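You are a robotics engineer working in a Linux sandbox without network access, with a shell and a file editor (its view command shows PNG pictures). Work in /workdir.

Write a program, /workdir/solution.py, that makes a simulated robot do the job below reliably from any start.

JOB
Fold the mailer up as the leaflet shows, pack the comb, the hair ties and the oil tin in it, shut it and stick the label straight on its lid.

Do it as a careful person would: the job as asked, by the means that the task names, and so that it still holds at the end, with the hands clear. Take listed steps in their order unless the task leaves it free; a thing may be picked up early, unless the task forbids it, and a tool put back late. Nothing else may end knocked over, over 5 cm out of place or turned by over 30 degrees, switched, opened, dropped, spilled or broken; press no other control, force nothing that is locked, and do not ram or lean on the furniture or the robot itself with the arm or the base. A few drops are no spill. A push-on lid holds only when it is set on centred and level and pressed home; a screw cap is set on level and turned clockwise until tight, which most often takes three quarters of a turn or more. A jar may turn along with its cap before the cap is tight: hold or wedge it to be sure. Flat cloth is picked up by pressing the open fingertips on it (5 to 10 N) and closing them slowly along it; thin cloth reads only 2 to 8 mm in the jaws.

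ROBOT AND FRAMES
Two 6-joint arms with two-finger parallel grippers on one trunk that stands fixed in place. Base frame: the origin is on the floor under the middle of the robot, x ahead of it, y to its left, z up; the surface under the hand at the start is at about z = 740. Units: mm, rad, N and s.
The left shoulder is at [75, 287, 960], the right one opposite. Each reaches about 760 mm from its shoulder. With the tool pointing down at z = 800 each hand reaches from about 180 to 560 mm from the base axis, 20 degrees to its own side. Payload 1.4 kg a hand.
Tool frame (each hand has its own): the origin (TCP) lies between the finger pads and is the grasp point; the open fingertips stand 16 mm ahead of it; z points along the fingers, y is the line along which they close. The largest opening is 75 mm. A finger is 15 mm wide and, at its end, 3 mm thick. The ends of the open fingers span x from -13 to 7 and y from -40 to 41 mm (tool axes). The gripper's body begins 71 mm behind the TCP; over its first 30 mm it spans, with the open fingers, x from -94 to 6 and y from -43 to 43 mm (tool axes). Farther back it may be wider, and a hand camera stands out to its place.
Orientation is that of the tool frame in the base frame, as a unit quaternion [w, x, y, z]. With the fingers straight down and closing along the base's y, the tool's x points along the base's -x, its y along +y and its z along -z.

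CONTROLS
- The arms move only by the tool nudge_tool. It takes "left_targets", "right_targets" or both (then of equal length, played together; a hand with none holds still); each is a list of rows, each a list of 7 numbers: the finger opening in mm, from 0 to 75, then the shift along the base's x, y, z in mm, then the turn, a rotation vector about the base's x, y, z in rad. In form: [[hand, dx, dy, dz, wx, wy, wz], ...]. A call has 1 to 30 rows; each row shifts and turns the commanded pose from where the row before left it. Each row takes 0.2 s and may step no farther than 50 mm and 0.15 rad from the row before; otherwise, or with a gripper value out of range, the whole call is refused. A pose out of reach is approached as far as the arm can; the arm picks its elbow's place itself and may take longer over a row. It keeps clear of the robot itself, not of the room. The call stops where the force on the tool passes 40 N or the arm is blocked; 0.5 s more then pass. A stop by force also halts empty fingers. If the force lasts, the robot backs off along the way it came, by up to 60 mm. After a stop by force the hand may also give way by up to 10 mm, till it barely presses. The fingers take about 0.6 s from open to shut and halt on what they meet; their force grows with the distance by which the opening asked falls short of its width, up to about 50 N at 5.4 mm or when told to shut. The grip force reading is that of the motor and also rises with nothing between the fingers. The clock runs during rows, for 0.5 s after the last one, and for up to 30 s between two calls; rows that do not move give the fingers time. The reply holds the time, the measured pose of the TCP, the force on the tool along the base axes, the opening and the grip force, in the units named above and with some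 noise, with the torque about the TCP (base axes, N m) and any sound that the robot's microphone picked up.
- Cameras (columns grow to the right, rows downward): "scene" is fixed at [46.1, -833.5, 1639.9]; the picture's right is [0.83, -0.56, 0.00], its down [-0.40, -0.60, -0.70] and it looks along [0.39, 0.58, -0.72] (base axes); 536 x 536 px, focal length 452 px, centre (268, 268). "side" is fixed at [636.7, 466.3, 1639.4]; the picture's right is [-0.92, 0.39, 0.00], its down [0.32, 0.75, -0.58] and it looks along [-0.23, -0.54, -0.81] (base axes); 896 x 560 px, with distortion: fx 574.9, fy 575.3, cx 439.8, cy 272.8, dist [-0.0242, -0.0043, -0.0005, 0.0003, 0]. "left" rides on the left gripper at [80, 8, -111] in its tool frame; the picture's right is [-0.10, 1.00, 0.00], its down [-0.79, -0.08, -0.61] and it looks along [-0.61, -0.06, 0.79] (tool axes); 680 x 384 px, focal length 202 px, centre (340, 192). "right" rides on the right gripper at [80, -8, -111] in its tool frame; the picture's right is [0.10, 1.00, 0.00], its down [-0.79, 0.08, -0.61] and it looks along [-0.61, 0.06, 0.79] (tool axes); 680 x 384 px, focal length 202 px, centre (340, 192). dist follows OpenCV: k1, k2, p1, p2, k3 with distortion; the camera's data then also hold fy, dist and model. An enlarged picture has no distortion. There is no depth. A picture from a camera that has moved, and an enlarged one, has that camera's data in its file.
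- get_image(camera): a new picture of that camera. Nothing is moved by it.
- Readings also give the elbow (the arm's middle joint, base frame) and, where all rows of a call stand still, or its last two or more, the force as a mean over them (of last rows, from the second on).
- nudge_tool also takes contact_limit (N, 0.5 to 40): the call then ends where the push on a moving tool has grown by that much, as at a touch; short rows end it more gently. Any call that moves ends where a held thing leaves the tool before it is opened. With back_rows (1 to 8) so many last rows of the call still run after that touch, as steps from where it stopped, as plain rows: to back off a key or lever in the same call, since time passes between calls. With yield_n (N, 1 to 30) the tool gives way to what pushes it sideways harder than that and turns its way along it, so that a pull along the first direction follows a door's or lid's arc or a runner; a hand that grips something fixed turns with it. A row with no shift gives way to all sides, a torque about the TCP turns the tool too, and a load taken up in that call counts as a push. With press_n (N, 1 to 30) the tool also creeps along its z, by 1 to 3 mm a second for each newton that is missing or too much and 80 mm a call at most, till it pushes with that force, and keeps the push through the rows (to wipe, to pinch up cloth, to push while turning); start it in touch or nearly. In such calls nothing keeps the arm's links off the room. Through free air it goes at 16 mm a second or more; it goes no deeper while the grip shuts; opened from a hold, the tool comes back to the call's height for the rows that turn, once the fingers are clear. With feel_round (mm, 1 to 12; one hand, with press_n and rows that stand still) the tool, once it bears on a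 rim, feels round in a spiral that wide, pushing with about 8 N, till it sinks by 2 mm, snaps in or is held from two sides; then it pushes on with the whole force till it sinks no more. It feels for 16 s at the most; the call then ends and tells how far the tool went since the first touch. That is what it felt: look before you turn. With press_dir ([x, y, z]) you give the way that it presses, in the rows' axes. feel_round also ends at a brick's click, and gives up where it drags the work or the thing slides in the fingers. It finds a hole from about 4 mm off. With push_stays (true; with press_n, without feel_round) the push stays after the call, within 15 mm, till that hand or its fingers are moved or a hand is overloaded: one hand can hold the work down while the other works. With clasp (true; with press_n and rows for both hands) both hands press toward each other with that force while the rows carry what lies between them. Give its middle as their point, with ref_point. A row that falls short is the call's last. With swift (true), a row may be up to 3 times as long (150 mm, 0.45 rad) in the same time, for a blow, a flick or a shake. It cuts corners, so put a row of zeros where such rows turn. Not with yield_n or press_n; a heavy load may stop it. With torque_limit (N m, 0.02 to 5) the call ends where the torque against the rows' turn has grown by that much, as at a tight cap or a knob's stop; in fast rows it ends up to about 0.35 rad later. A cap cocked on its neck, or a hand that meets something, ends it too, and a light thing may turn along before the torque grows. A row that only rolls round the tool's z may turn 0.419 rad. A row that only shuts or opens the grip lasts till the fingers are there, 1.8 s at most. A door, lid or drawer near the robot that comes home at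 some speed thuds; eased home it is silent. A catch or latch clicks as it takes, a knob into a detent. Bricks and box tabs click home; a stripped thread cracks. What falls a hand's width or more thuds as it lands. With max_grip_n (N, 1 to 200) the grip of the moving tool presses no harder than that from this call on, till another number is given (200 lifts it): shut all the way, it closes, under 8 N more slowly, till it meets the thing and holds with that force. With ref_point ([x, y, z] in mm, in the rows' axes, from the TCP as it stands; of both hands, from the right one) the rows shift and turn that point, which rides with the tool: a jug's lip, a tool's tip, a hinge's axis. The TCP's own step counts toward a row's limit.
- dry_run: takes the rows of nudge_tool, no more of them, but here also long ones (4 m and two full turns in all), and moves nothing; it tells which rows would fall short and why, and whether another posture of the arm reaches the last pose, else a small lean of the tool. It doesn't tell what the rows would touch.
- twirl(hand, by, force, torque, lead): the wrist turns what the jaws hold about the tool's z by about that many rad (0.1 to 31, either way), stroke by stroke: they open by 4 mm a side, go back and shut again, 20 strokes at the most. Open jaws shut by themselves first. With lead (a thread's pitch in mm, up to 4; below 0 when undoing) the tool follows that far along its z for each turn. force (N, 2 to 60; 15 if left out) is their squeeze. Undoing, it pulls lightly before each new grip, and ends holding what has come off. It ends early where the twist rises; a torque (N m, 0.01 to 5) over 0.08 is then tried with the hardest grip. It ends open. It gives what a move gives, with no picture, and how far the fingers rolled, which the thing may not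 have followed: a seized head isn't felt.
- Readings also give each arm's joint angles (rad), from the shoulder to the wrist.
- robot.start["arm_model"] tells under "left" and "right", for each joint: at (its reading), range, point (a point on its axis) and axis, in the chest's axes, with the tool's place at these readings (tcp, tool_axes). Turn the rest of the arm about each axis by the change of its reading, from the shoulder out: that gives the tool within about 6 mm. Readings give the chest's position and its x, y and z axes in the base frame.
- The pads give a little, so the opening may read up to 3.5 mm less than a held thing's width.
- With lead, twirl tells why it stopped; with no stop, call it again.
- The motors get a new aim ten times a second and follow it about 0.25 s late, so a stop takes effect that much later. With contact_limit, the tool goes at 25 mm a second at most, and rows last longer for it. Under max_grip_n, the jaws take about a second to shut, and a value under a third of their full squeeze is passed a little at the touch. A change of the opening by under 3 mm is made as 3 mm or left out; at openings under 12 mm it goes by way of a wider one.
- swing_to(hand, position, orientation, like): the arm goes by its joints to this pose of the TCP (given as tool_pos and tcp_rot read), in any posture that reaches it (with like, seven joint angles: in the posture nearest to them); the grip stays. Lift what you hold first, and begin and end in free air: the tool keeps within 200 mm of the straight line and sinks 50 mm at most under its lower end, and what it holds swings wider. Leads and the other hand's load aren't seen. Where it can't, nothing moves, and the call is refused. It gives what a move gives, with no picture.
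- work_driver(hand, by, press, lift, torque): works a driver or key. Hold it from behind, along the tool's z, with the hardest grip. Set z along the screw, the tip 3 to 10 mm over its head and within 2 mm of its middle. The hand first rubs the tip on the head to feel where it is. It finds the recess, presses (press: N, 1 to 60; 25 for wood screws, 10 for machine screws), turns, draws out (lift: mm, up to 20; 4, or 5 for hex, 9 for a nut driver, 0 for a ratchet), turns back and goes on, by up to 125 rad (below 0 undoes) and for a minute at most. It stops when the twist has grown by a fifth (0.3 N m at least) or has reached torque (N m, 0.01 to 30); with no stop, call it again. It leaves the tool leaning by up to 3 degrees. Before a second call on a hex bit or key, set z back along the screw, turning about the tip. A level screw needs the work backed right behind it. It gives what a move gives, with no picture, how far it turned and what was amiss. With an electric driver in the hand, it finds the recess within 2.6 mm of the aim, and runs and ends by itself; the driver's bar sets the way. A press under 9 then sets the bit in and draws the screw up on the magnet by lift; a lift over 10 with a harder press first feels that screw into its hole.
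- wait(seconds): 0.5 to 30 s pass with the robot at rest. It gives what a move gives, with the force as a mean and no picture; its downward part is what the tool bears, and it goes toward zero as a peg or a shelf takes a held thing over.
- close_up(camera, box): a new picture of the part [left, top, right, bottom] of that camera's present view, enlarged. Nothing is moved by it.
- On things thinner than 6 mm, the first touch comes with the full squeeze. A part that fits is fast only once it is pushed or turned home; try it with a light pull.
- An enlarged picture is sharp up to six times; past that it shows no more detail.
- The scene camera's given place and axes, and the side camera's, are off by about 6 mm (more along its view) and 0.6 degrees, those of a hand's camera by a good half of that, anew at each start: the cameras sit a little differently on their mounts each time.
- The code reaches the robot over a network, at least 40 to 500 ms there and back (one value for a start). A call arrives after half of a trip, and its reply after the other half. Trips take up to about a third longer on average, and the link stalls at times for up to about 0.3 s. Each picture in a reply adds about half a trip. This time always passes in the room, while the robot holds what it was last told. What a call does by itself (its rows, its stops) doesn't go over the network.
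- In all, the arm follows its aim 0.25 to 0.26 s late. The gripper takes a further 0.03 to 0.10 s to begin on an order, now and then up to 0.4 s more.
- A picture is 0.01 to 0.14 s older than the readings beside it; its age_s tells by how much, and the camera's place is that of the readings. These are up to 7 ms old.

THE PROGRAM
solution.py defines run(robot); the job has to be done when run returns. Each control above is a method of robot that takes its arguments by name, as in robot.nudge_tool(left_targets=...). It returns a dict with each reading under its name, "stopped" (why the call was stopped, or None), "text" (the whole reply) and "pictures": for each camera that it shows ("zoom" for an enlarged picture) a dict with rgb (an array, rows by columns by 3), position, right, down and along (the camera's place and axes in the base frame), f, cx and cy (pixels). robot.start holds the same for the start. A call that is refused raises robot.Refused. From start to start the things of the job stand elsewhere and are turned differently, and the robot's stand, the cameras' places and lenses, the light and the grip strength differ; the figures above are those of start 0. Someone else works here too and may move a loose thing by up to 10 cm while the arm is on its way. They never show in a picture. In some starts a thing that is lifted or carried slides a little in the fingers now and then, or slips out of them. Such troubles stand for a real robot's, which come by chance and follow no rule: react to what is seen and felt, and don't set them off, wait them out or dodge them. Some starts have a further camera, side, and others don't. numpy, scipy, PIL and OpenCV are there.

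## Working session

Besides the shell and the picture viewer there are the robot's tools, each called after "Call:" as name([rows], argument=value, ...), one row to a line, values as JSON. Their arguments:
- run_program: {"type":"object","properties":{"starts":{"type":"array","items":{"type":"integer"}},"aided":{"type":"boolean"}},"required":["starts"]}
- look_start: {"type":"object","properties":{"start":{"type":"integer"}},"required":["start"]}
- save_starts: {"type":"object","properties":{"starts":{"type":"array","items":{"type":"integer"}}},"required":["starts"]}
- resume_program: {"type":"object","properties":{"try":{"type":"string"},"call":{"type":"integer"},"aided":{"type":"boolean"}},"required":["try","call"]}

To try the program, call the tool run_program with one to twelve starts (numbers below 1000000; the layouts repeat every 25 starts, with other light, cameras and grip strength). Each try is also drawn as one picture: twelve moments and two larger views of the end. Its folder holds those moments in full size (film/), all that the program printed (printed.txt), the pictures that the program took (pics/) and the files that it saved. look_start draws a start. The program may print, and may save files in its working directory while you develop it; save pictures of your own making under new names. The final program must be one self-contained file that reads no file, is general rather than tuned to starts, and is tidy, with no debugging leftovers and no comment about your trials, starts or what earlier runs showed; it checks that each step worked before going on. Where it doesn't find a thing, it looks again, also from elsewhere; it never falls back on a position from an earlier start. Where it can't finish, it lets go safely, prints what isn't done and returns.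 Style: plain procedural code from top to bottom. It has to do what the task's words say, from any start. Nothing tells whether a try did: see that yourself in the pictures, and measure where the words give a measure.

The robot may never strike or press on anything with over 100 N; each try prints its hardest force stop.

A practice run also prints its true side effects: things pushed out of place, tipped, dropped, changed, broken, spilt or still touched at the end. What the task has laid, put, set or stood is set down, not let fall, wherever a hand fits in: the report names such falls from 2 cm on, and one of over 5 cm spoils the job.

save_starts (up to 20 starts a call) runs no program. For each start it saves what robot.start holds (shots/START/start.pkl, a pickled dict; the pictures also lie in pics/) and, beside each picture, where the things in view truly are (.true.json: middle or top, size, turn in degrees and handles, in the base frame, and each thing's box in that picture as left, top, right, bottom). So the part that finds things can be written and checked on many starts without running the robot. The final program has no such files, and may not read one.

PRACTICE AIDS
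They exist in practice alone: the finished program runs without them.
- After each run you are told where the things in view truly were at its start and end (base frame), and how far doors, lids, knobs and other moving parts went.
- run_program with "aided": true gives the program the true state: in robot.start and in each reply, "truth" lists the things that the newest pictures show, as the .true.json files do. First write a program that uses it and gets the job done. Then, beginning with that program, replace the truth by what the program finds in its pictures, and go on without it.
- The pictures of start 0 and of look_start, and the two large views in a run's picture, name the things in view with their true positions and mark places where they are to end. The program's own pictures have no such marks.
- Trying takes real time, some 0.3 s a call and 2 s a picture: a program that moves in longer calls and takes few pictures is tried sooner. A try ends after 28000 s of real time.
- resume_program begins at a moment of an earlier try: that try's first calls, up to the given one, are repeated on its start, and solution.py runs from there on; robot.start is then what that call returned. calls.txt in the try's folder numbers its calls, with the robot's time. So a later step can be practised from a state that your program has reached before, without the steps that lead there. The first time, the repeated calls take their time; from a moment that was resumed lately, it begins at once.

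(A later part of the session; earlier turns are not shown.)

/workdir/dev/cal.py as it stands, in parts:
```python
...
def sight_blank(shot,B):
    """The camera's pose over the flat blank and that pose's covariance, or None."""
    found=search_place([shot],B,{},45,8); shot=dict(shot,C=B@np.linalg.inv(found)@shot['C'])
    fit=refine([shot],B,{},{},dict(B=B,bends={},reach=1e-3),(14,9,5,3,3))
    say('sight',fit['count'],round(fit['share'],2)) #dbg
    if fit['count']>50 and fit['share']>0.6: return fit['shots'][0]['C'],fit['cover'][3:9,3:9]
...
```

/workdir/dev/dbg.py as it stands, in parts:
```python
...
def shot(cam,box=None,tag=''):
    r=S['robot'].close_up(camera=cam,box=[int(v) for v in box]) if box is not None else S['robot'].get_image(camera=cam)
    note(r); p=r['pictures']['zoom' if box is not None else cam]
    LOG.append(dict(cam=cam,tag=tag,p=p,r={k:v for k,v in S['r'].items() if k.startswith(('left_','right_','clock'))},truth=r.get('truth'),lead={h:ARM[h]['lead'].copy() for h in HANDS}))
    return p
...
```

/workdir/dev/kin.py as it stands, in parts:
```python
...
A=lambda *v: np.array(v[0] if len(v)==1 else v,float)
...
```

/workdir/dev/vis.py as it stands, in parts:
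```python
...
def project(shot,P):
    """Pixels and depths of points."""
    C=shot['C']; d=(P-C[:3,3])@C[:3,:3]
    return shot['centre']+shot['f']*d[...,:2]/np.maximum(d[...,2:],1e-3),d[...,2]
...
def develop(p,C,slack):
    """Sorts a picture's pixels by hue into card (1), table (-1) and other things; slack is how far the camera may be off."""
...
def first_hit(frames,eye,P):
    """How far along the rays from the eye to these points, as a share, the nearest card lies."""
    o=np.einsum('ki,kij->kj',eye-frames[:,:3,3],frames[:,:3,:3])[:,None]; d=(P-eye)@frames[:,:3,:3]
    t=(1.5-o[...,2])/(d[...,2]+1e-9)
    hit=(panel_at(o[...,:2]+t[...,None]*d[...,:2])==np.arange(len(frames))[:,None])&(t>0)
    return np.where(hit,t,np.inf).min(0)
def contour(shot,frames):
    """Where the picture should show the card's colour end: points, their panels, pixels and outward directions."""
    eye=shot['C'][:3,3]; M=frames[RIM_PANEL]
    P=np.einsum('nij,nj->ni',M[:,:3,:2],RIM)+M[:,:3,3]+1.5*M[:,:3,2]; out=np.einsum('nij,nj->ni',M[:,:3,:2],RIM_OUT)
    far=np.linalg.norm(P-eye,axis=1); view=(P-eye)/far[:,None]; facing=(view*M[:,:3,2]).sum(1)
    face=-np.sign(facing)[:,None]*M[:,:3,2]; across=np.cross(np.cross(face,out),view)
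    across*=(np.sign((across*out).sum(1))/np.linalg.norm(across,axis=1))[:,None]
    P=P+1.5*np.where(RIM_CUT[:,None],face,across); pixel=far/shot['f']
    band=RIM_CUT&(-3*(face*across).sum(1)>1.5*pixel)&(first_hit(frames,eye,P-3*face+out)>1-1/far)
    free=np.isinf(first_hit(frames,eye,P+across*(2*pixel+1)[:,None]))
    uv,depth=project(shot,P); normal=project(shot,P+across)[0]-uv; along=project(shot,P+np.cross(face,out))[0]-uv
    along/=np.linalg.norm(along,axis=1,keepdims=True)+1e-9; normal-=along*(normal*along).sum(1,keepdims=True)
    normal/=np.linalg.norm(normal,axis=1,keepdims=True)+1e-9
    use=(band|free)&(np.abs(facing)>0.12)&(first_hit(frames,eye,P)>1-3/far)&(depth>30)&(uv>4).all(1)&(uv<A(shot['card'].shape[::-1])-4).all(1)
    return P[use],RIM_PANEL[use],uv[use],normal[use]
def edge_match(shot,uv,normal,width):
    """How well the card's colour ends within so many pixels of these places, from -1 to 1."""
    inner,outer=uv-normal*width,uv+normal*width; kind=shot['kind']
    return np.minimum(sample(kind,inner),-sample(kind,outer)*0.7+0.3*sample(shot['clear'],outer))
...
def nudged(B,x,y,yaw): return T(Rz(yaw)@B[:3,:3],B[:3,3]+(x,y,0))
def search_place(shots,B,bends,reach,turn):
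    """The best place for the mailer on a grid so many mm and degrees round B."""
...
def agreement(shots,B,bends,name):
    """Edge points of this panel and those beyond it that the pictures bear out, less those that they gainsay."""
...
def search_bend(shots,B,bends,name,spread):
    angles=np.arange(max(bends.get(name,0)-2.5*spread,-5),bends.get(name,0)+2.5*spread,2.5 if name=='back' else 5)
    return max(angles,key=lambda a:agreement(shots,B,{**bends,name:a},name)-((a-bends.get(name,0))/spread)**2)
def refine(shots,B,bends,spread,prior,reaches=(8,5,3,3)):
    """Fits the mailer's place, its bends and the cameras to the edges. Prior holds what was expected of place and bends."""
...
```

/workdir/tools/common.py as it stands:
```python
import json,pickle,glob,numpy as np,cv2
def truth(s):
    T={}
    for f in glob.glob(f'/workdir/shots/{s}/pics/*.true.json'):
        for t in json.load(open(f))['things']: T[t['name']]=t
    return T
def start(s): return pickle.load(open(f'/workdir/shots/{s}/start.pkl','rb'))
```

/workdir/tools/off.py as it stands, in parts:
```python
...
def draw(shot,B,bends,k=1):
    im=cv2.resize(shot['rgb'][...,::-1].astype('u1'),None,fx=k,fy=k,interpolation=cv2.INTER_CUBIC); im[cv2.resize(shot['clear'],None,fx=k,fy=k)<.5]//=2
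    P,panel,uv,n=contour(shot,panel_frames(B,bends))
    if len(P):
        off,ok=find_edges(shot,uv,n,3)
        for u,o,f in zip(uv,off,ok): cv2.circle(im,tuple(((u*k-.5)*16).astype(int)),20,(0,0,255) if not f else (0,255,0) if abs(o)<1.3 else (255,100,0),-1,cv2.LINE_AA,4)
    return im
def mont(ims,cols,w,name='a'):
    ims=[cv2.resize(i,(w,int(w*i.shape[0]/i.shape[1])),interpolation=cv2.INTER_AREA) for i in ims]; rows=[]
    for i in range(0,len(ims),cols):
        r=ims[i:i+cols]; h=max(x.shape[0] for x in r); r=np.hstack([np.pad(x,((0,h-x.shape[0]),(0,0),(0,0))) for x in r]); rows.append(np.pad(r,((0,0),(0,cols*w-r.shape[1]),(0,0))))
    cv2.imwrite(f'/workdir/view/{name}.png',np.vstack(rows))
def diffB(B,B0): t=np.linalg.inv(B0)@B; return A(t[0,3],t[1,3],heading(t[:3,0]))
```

View /workdir/view/a.png

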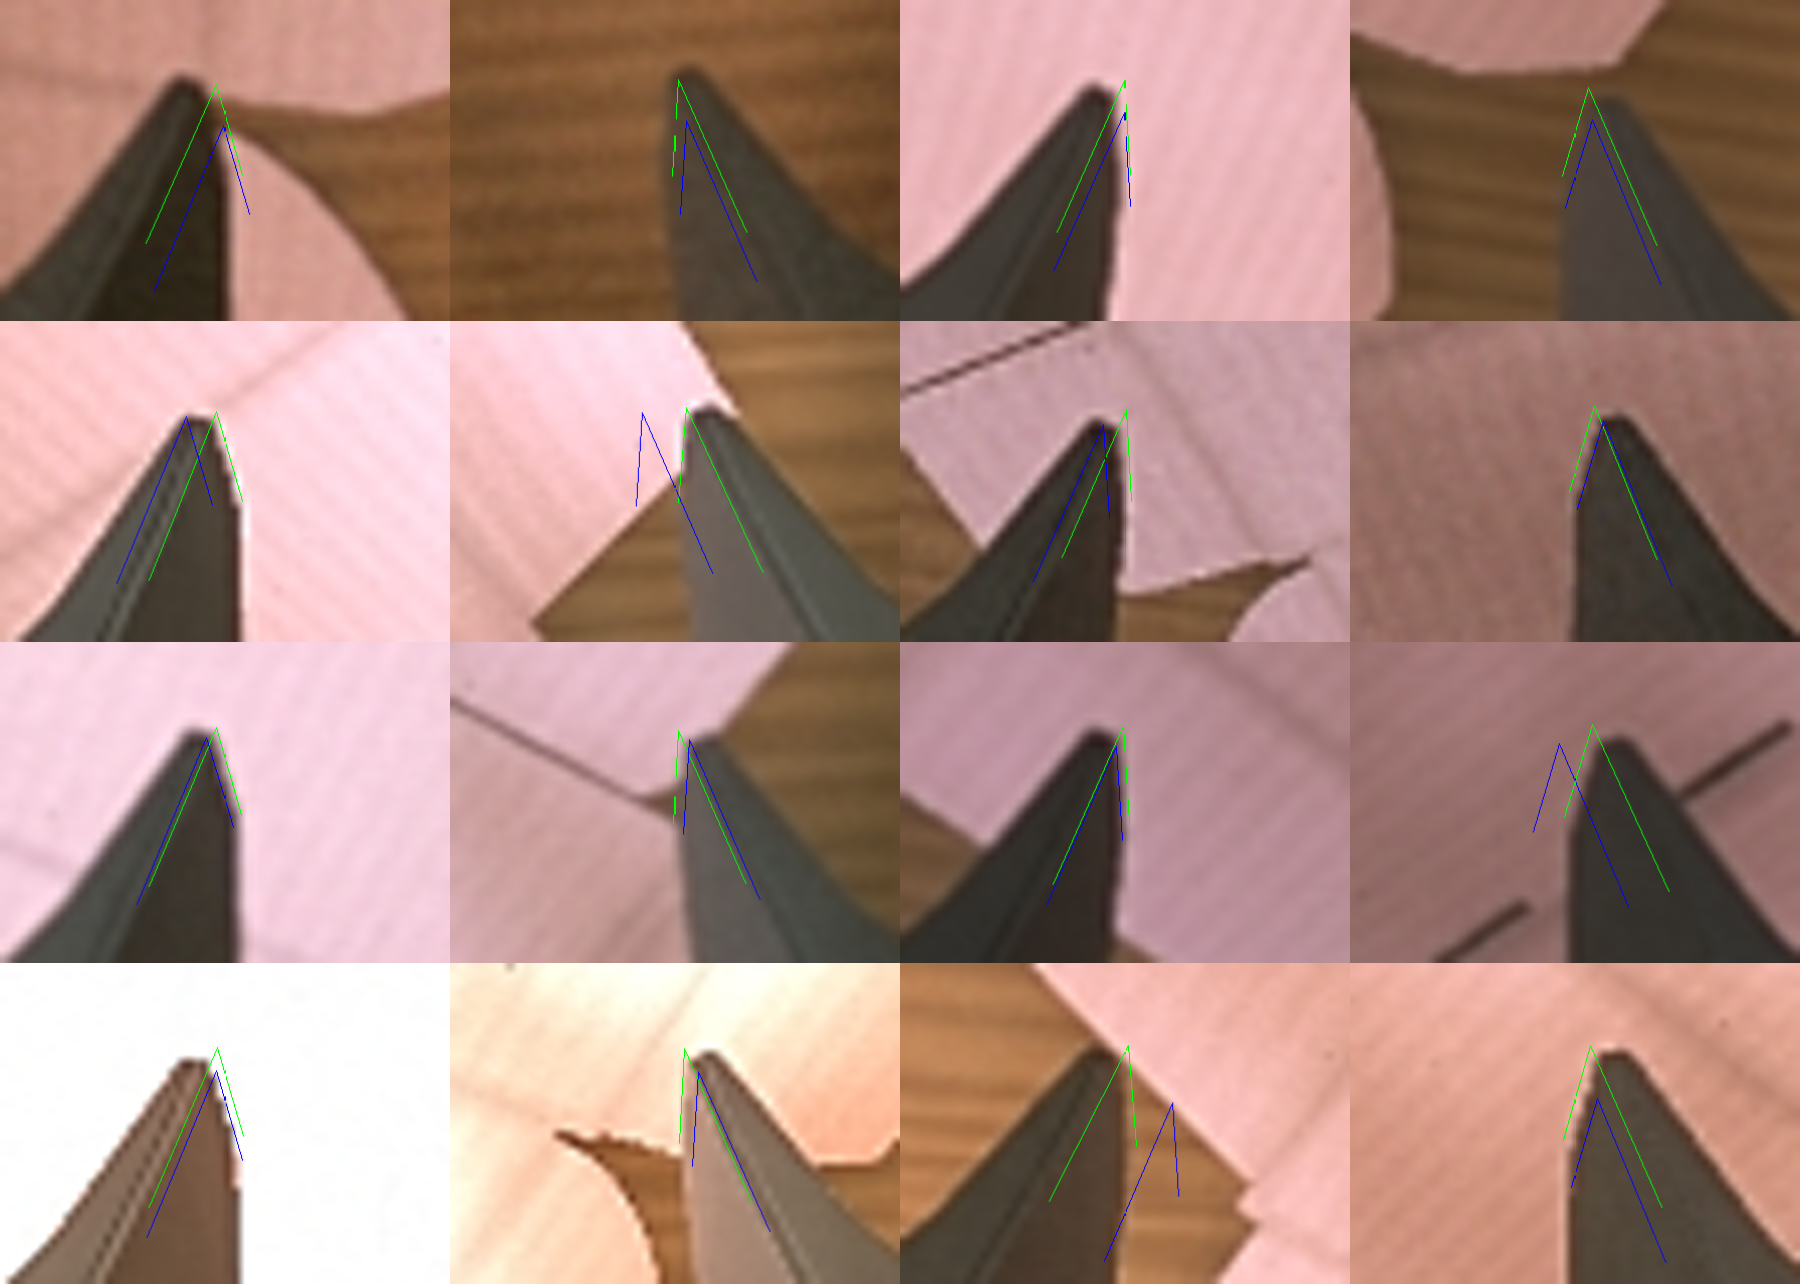

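```bash
cd /workdir && cat >> dev/vis.py <<'E'
def locate(shots,prior,spread):
    """Finds the mailer near where it is expected. Spread tells by how many degrees the named panels may be off."""
    B=search_place(shots,prior['B'],prior['bends'],max(2*prior['reach'],12),max(prior['reach']*0.6,4)); bends=dict(prior['bends'])
    spread={**{n:3. if n in bends else 1. for n in NAMES[1:]},**spread}
    for name in NAMES[1:]:
        if spread[name]>3: bends[name]=search_bend(shots,B,bends,name,spread[name])
    return refine(shots,B,bends,spread,prior)
E
cat > tools/v8.py <<'E'
from off import *
import off
L=pickle.load(open('/workdir/runs/068_start22/log.pkl','rb')); FIX={}
def pic(e): return dict(e['p'],rgb=cv2.imdecode(e['p']['rgb'],1))
for e in L[0]['shots'][:2]: FIX[e['cam']]=sight_blank(develop(pic(e),e['C'],(6,.6)),L[0]['B'])[0]
rng=np.random.default_rng(1); ims=[]
for i,l in enumerate(L[1:22],1):
    t0=time.process_time(); sh={e['cam']:develop(pic(e),FIX.get(e['cam'],e['C']),(.3,.03) if e['cam'] in FIX else (.7,.2)) for e in l['shots']}
    tb={k:v for k,v in l['bends'].items() if abs(v)>2}; o='%d %s'%(i,l['where'][0][:9])
    pr=dict(B=nudged(l['B'],*rng.normal(size=3)*(6,6,3)),bends={k:v+rng.normal()*4 for k,v in tb.items()},reach=10)
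    for cams in (['scene'],['scene','left','right'],['side'],):
        r=locate([sh[c] for c in cams],pr,{k:5 for k in tb}); d=diffB(r['B'],l['B'])
        o+=' | %s b%.1f n%d s%.2f '%(d,r['blur'],r['count'],r['share'])
        if len(cams)==1 and cams[0]=='scene': o+=','.join('%s%+.0f(%.0f)'%(k[:2] if isinstance(k,str) else k[0][0]+k[0][-1]+str(k[1]),r['bends'][k]-v,r['doubt'][k]) for k,v in tb.items() if abs(r['bends'][k]-v)>1.5); ims.append(draw(r['shots'][0],r['B'],r['bends'],2))
    print(o,'%.2f'%(time.process_time()-t0))
mont([ims[i] for i in (2,6,8,10,14,20)],3,600)
E
cd tools && python3 v8.py
```

```text
sight 230 0.91
sight 122 0.85
1 raise_fro | [ 0.5 -0.7  0.8] b1.1 n276 s0.96  | [ 0.6 -0.9  0.8] b0.8 n681 s0.91  | [ 0.2 -0.5  0.8] b1.0 n220 s0.94  0.48
2 raise_fro | [-0.1 -1.1  0.6] b1.2 n232 s0.97  | [-0.  -1.6  0.6] b0.8 n480 s0.87  | [ 0.2 -1.2  0.6] b1.0 n255 s0.94  0.49
3 raise_fro | [-0.1 -1.3  0.6] b1.1 n237 s0.97  | [-0.3 -1.1  0.6] b0.9 n527 s0.89  | [ 0.4 -1.1  0.7] b1.1 n163 s0.92  0.38
4 finish_fr | [-0.9 -0.8  0.7] b1.1 n243 s0.95  | [-0.8 -0.9  0.6] b0.8 n550 s0.91  | [-0.3 -0.5  0.7] b1.1 n169 s0.93  0.39
5 take_wall | [ 0.  -0.9  0.8] b1.2 n219 s0.94 fr-3(5) | [-0.1 -1.2  0.8] b0.9 n572 s0.90  | [ 0.3 -0.7  0.8] b1.0 n256 s0.95  0.35
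6 drag | [-0.6 -1.1  0.6] b1.2 n196 s0.70 fr+11(1) | [-1.  -1.1  0.6] b0.9 n469 s0.83  | [-0.  -1.2  0.7] b1.1 n130 s0.96  0.37
7 raise_bac | [-0.8 -1.   0. ] b1.2 n184 s0.88  | [-1.2 -1.1 -0. ] b0.9 n484 s0.85  | [ 0.1 -1.3  0.1] b1.1 n123 s0.89  0.36
8 raise_bac | [-2.2 -0.2  0.1] b1.2 n216 s0.75 fr+8(5),ba+2(1) | [-1.2 -0.6  0. ] b0.9 n344 s0.76  | [ 0.5 -0.4  0.2] b1.2 n175 s0.91  0.73
9 raise_bac | [-1.4 -0.8 -0.1] b1.4 n167 s0.89 fr-7(5) | [-1.2 -0.9 -0.1] b1.0 n223 s0.57  | [-0.  -1.3  0.1] b1.1 n145 s0.91  0.61
10 finish_ba | [-1.5 -1.   0.6] b1.2 n226 s0.87  | [-1.6 -0.8  0.6] b0.9 n385 s0.87  | [-0.5 -0.6  0.5] b1.2 n140 s0.93  0.62
11 finish_ba | [-0.7 -1.1  0.7] b1.5 n139 s0.90  | [-0.7 -1.5  0.6] b0.8 n241 s0.78  | [-0.8 -0.5  0.5] b1.2 n176 s0.93  0.62
12 finish_ba | [-0.2 -1.4  0.7] b1.7 n113 s0.66 fr+4(5),wg-1-5(5) | [ 0.2 -1.9  0.8] b0.9 n357 s0.65  | [-1.  -1.1  0.6] b1.3 n102 s0.91  0.71Traceback (most recent call last):
  File "/workdir/tools/v8.py", line 12, in <module>
    r=locate([sh[c] for c in cams],pr,{k:5 for k in tb}); d=diffB(r['B'],l['B'])
  File "<string>", line 139, in locate
  File "<string>", line 89, in search_bend
ValueError: max() iterable argument is empty
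```

View /workdir/view/a.png

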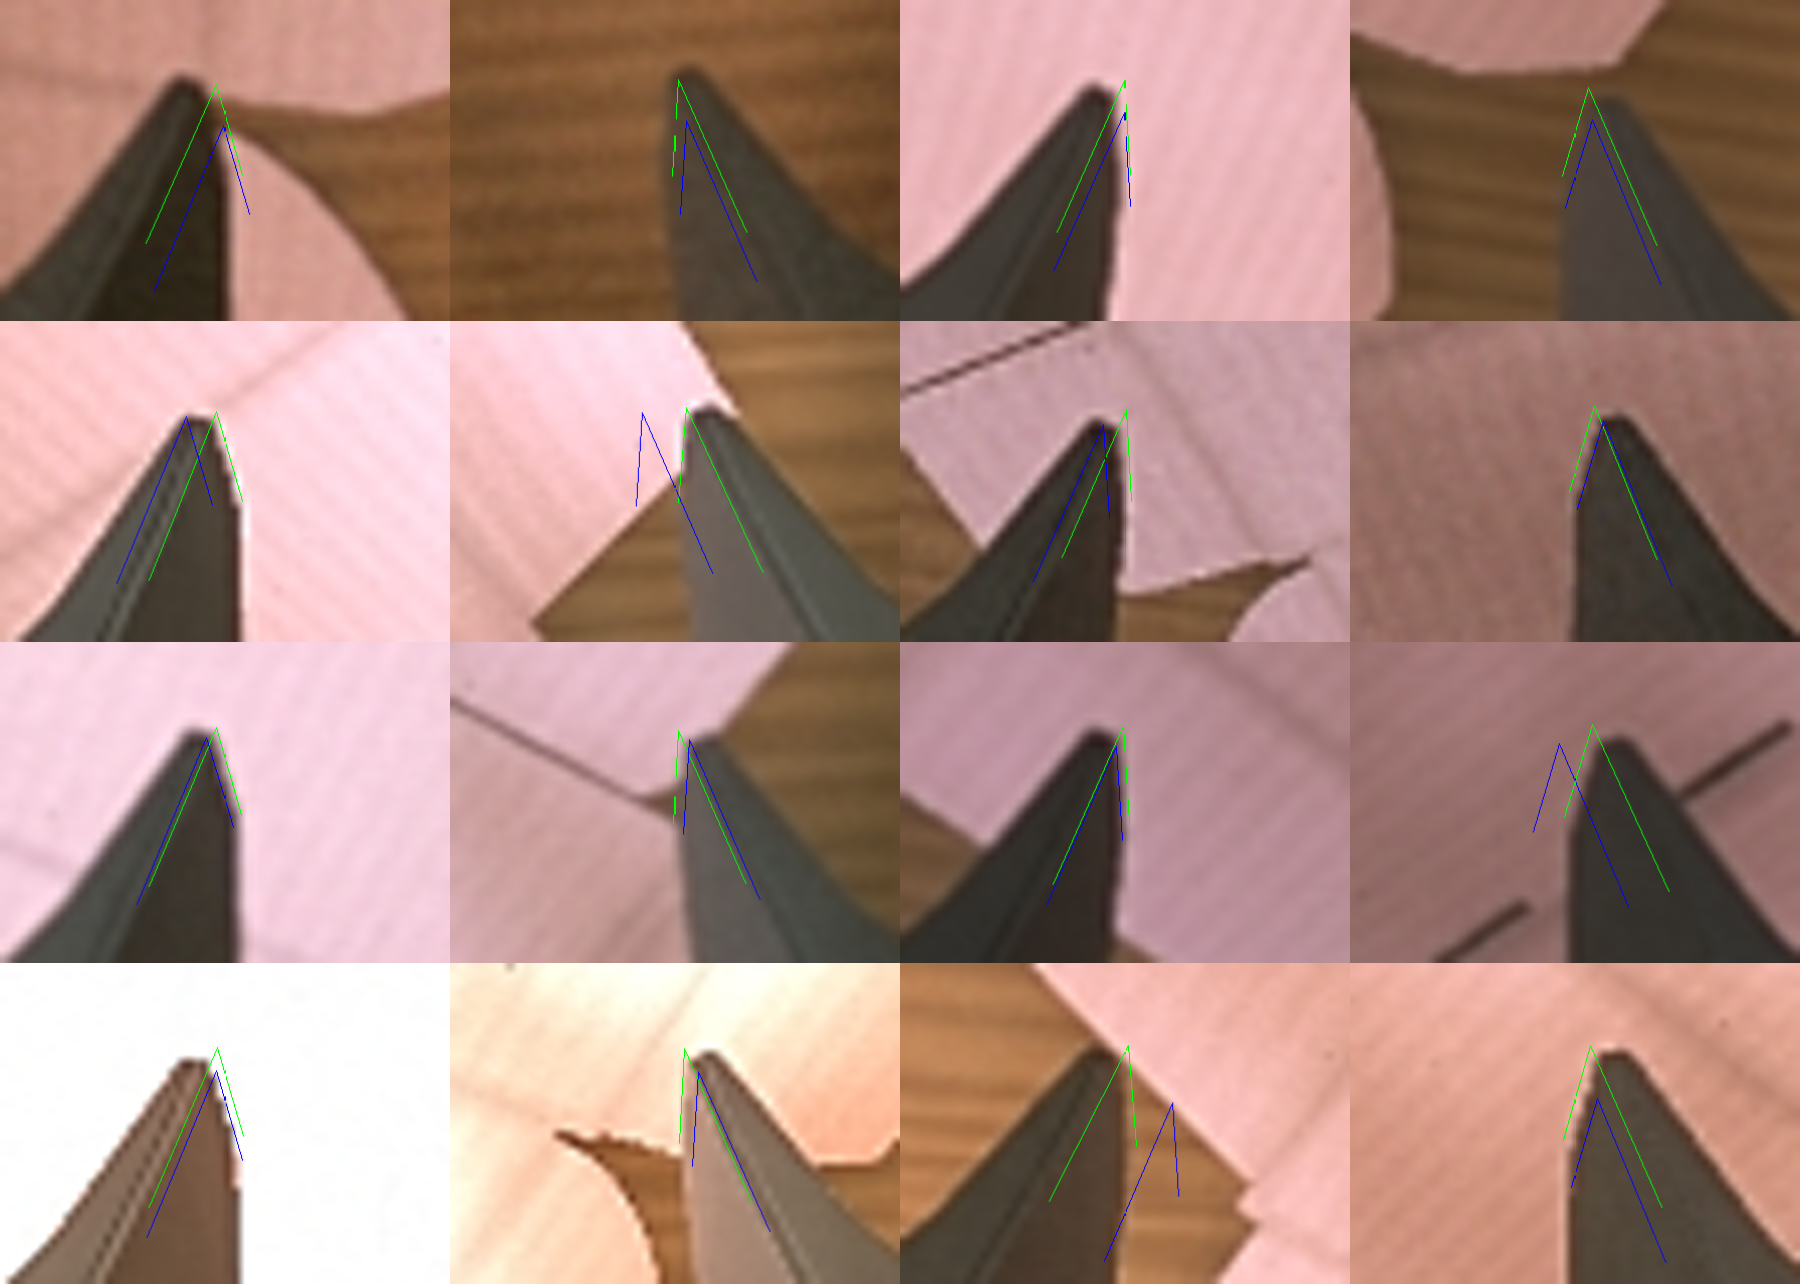

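```bash
cd /workdir && python3 - <<'E'
s=open('dev/vis.py').read()
a=s.index("def contour("); b=s.index("def edge_match")
s=s[:a]+'''def contour(shot,frames):
    """Where the picture should show the card's colour end: points, their panels, pixels and outward directions."""
    eye=shot['C'][:3,3]; M=frames[RIM_PANEL]
    P=np.einsum('nij,nj->ni',M[:,:3,:2],RIM)+M[:,:3,3]+1.5*M[:,:3,2]; out=np.einsum('nij,nj->ni',M[:,:3,:2],RIM_OUT)
    far=np.linalg.norm(P-eye,axis=1); view=(P-eye)/far[:,None]; facing=(view*M[:,:3,2]).sum(1)
    face=-np.sign(facing)[:,None]*M[:,:3,2]; along=np.cross(face,out); across=np.cross(along,view)
    across*=(np.sign((across*out).sum(1))/np.linalg.norm(across,axis=1))[:,None]
    P=P+1.5*np.where(RIM_CUT[:,None],face,across); pixel=far/shot['f']; aside=across*(2*pixel+1.5)[:,None]
    band=RIM_CUT&(-3*(face*across).sum(1)>1.5*pixel)&(first_hit(frames,eye,P-3*face+out)>1-1/far)
    inside,beyond=np.isfinite(first_hit(frames,eye,P-aside)),np.isfinite(first_hit(frames,eye,P+aside-3*face*band[:,None]))
    shown=first_hit(frames,eye,P+out*band[:,None])>1-3/far
    near,back=shown&inside&(band|~beyond),shown&band&beyond
    P=np.vstack([P[near],(P-3*face)[back]]); across=np.vstack([across[near],-across[back]]); along=np.vstack([along[near],along[back]])
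    uv,depth=project(shot,P); normal=(project(shot,P+along)[0]-uv)[:,::-1]*(1,-1)
    normal*=(np.sign(((project(shot,P+across)[0]-uv)*normal).sum(1))/(np.linalg.norm(normal,axis=1)+1e-9))[:,None]
    use=(depth>30)&(uv>4).all(1)&(uv<A(shot['card'].shape[::-1])-4).all(1)
    return P[use],np.r_[RIM_PANEL[near],RIM_PANEL[back]][use],uv[use],normal[use]
'''+s[b:]
s=s.replace("np.arange(max(bends.get(name,0)-2.5*spread,-5),bends.get(name,0)+2.5*spread,2.5 if name=='back' else 5)","bends.get(name,0)+np.arange(-2.5*spread,2.5*spread+1,2.5 if name=='back' else 4)")
open('dev/vis.py','w').write(s)
E
cd tools && python3 v8.py
```

```text
sight 230 0.92
sight 121 0.87
1 raise_fro | [ 0.5 -0.7  0.8] b1.1 n276 s0.96  | [ 0.6 -0.9  0.8] b0.8 n680 s0.90  | [ 0.2 -0.4  0.8] b1.0 n220 s0.96  0.49
2 raise_fro | [-0.1 -1.1  0.6] b1.2 n232 s0.97  | [-0.  -1.6  0.6] b0.8 n478 s0.86  | [ 0.2 -1.2  0.6] b1.0 n255 s0.95  0.49
3 raise_fro | [-0.1 -1.3  0.6] b1.1 n237 s0.96  | [-0.3 -1.1  0.6] b0.9 n524 s0.88  | [ 0.4 -1.1  0.7] b1.1 n162 s0.92  0.35
4 finish_fr | [-0.9 -0.8  0.7] b1.1 n244 s0.95  | [-0.9 -0.7  0.6] b0.8 n705 s0.90  | [-0.3 -0.5  0.7] b1.1 n169 s0.94  0.49
5 take_wall | [ 0.  -1.   0.8] b1.1 n291 s0.92  | [-0.  -1.4  0.8] b0.8 n706 s0.88  | [ 0.3 -0.7  0.8] b1.0 n254 s0.95  0.58
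6 drag | [-0.4 -1.2  0.6] b1.2 n226 s0.67  | [-0.9 -1.4  0.6] b0.8 n520 s0.73  | [-0.  -1.2  0.7] b1.1 n130 s0.96  0.45
7 raise_bac | [-0.7 -1.1 -0. ] b1.2 n235 s0.75  | [-1.2 -1.3  0. ] b0.8 n545 s0.78  | [ 0.2 -1.3  0.1] b1.1 n123 s0.89  0.40
8 raise_bac | [-2.2 -0.2  0. ] b1.2 n247 s0.84 ba+2(1) | [ 0.1 -1.   0. ] b0.9 n403 s0.67  | [ 0.4 -0.4  0.2] b1.2 n172 s0.90  0.87
9 raise_bac | [-0.3 -1.6  0. ] b1.2 n313 s0.83 li-2(1) | [-0.8 -1.3  0. ] b0.9 n377 s0.60  | [-0.  -1.2  0.1] b1.1 n146 s0.92  0.97
10 finish_ba | [-1.4 -1.1  0.6] b1.2 n346 s0.87  | [-1.4 -1.   0.6] b0.9 n550 s0.83  | [-0.5 -0.6  0.5] b1.2 n140 s0.93  0.99
11 finish_ba | [-0.6 -1.2  0.7] b1.4 n248 s0.86  | [-0.6 -1.7  0.7] b0.8 n474 s0.75  | [-0.8 -0.4  0.5] b1.2 n175 s0.93  0.84
12 finish_ba | [-0.  -1.6  0.8] b1.6 n223 s0.73 wg-1-5(5) | [ 0.3 -1.8  0.7] b0.8 n611 s0.75  | [-1.  -1.1  0.6] b1.3 n137 s0.79  1.34
13 take_wall | [-0.3 -1.5  0.7] b1.2 n364 s0.86  | [-0.3 -1.7  0.7] b0.9 n855 s0.81  | [-0.2 -1.1  0.7] b1.2 n137 s0.79  1.41
14 drag | [ 0.2 -1.5  0.2] b1.2 n328 s0.83  | [ 1.  -2.2  0.3] b0.8 n596 s0.69  | [ 0.3 -1.4  0.2] b1.1 n315 s0.79  1.39
15 fold_ear | [ 0.4 -1.8  0.3] b1.2 n326 s0.91  | [ 0.8 -2.7  0.4] b0.8 n604 s0.84  | [ 2.1 -1.5  0.2] b0.9 n271 s0.85  1.39
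16 drag | [ 0.6 -1.7  0.3] b1.2 n305 s0.89  | [ 0.7 -2.6  0.3] b0.9 n577 s0.81  | [ 1.8 -1.3  0.1] b0.9 n279 s0.85  1.35
17 fold_ear | [ 0.7 -1.9  0.1] b1.4 n186 s0.59 br-1+2(1),wg-1-6(5),ba-5(0),br1-3(5) | [ 1.1 -2.7  0.2] b0.8 n699 s0.76  | [ 1.7 -1.7  0.1] b1.0 n246 s0.93  1.35
18 roll_side | [-0.  -1.5  0.3] b1.3 n287 s0.74 fr+4(1),wg-1-4(1) | [-0.3 -2.2  0.3] b0.8 n543 s0.73  | [ 1.7 -1.5  0.2] b1.0 n236 s0.89  1.45
19 roll_side | [ 0.9 -2.3  0.2] b1.3 n180 s0.56 wg-1+15(1),ba-5(0),tp1+3(3),br1-6(5) | [ 1.  -2.9  0.3] b0.8 n610 s0.69  | [ 2.3 -1.7  0.3] b1.0 n247 s0.92  1.94
20 lock_side | [ 0.3 -2.2  0.4] b1.1 n292 s0.80 fr1+2(5),wg-1-2(5),ir1+2(4) | [ 0.9 -2.3  0.4] b0.7 n635 s0.79  | [ 1.5 -2.1  0.2] b1.0 n230 s0.95  1.99
21 lock_side | [-0.2 -1.4  0.5] b1.1 n265 s0.79 fr1-4(5),tp1+2(5),br1-6(1) | [-0.4 -1.5  0.5] b0.7 n612 s0.79  | [ 1.  -1.1  0.4] b1.1 n169 s0.91  2.08
```

View /workdir/view/a.png

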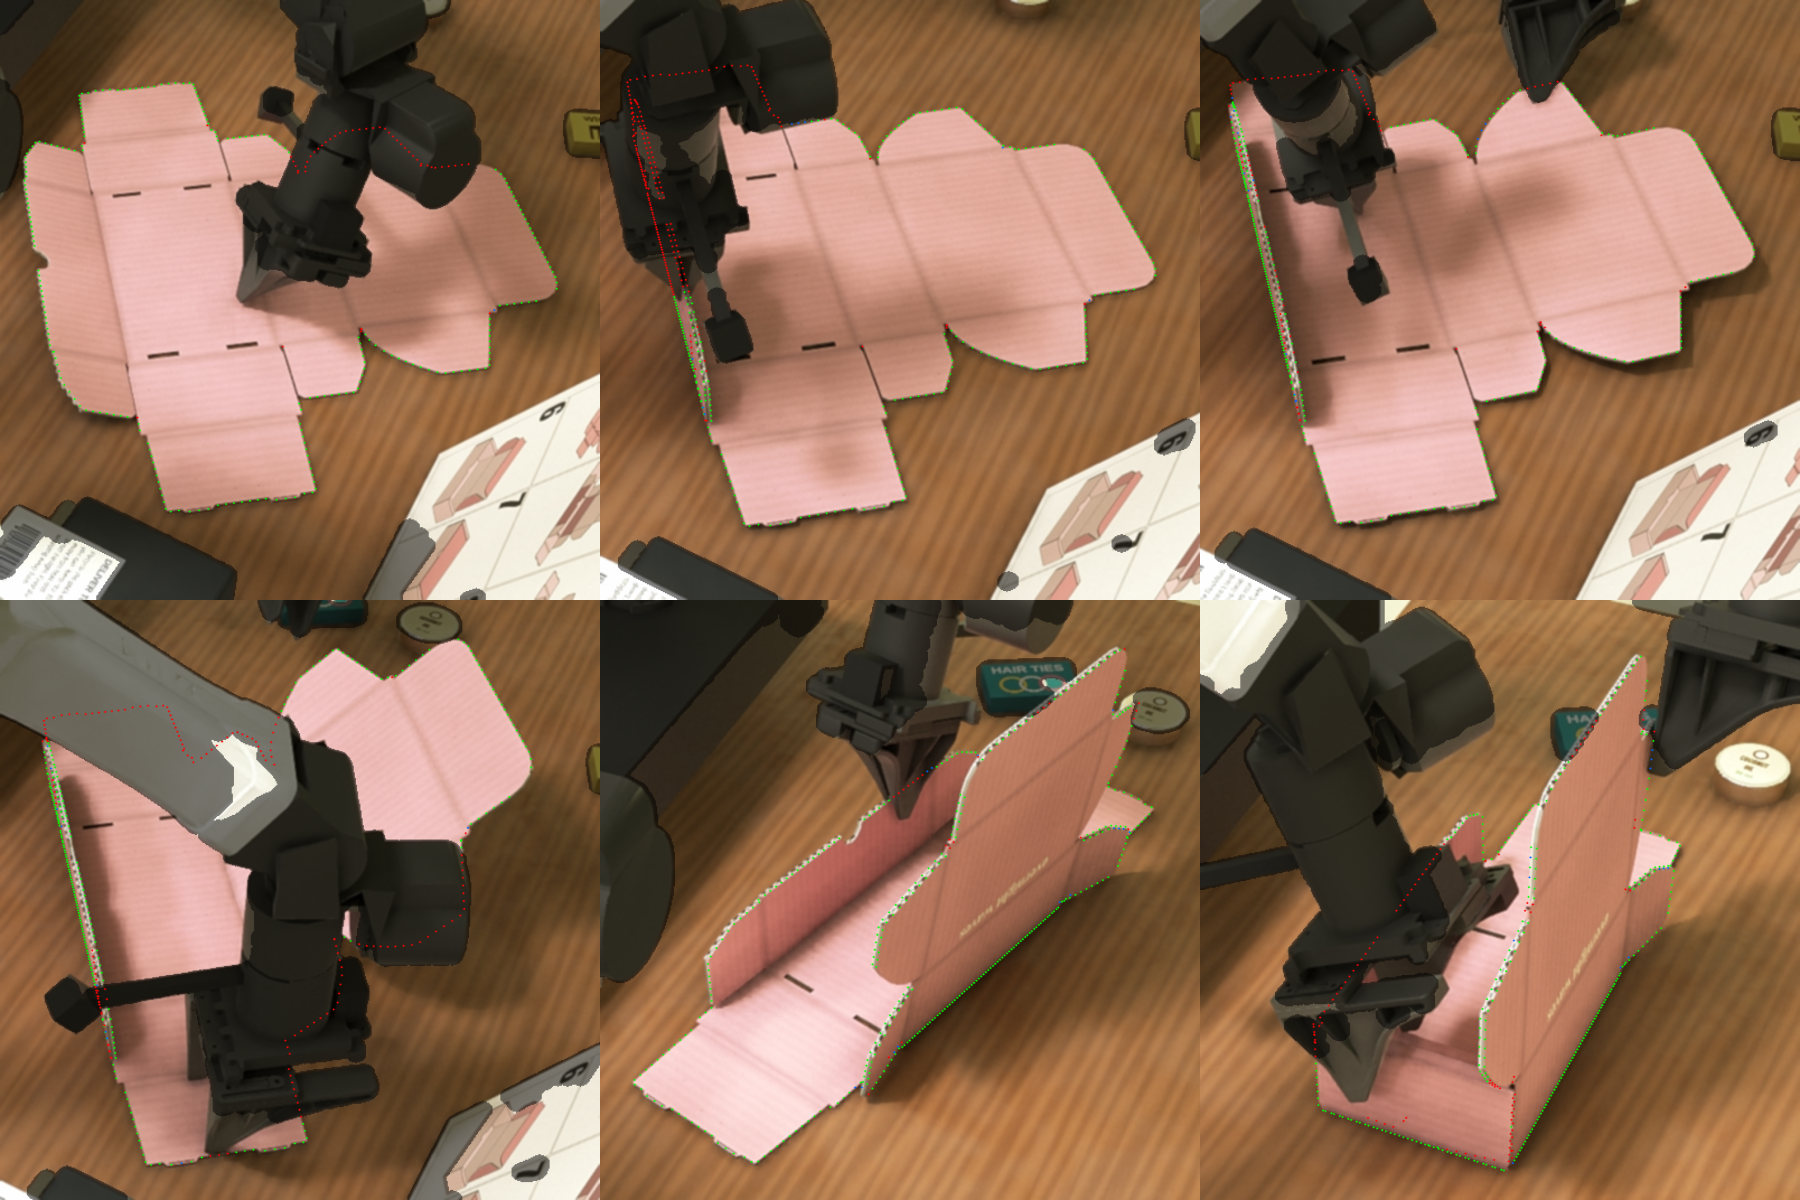

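```bash
cd /workdir/tools && cat > v9.py <<'E'
exec(open('v8.py').read().split('rng=')[0])
ims=[]
for i in (17,19):
    l=L[i]; e=l['shots'][0]; sh=develop(pic(e),FIX['scene'],(.3,.03)); tb={k:v for k,v in l['bends'].items() if abs(v)>2}; print(tb)
    r=refine([sh],l['B'],tb,{n:3 for n in NAMES[1:]},dict(B=l['B'],bends=tb,reach=5)); print(r['count'],r['share'],{k:round(r['bends'][k]) for k in tb})
    print([round(agreement([sh],r['B'],{**tb,'back':tb['back']+d},'back')) for d in np.arange(-8,8.1,1)])
    ims.append(draw(r['shots'][0],r['B'],r['bends'],3)[:,500:1500])
mont(ims,2,800)
E
python3 v9.py
```

```text
sight 230 0.92
sight 121 0.87
{'front': 87.6, ('back ear', -1): -12.1, ('wing', -1): 9.3, 'back': 78.1, ('back ear', 1): 89.1}
328 0.8346055979643766 {'front': 88, ('back ear', -1): -12, ('wing', -1): 9, 'back': 78, ('back ear', 1): 89}
[-2, 22, 37, 61, 62, 47, 22, 38, 128, 116, 28, 9, 6, 3, 4, 6, 5]
{'front': 88.2, ('back ear', -1): -12.1, ('front ear', 1): 87.3, ('outer', 1): 9.8, ('wing', -1): 9.3, 'back': 78.0, ('inner', 1): 4.7, ('top', 1): 5.3, ('back ear', 1): 89.0}
317 0.7406542056074766 {'front': 89, ('back ear', -1): -12, ('front ear', 1): 87, ('outer', 1): 10, ('wing', -1): 9, 'back': 78, ('inner', 1): 5, ('top', 1): 5, ('back ear', 1): 89}
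[-8, 14, 31, 47, 61, 48, 19, 35, 124, 110, 21, 8, 3, 2, 1, -1, -2]
```

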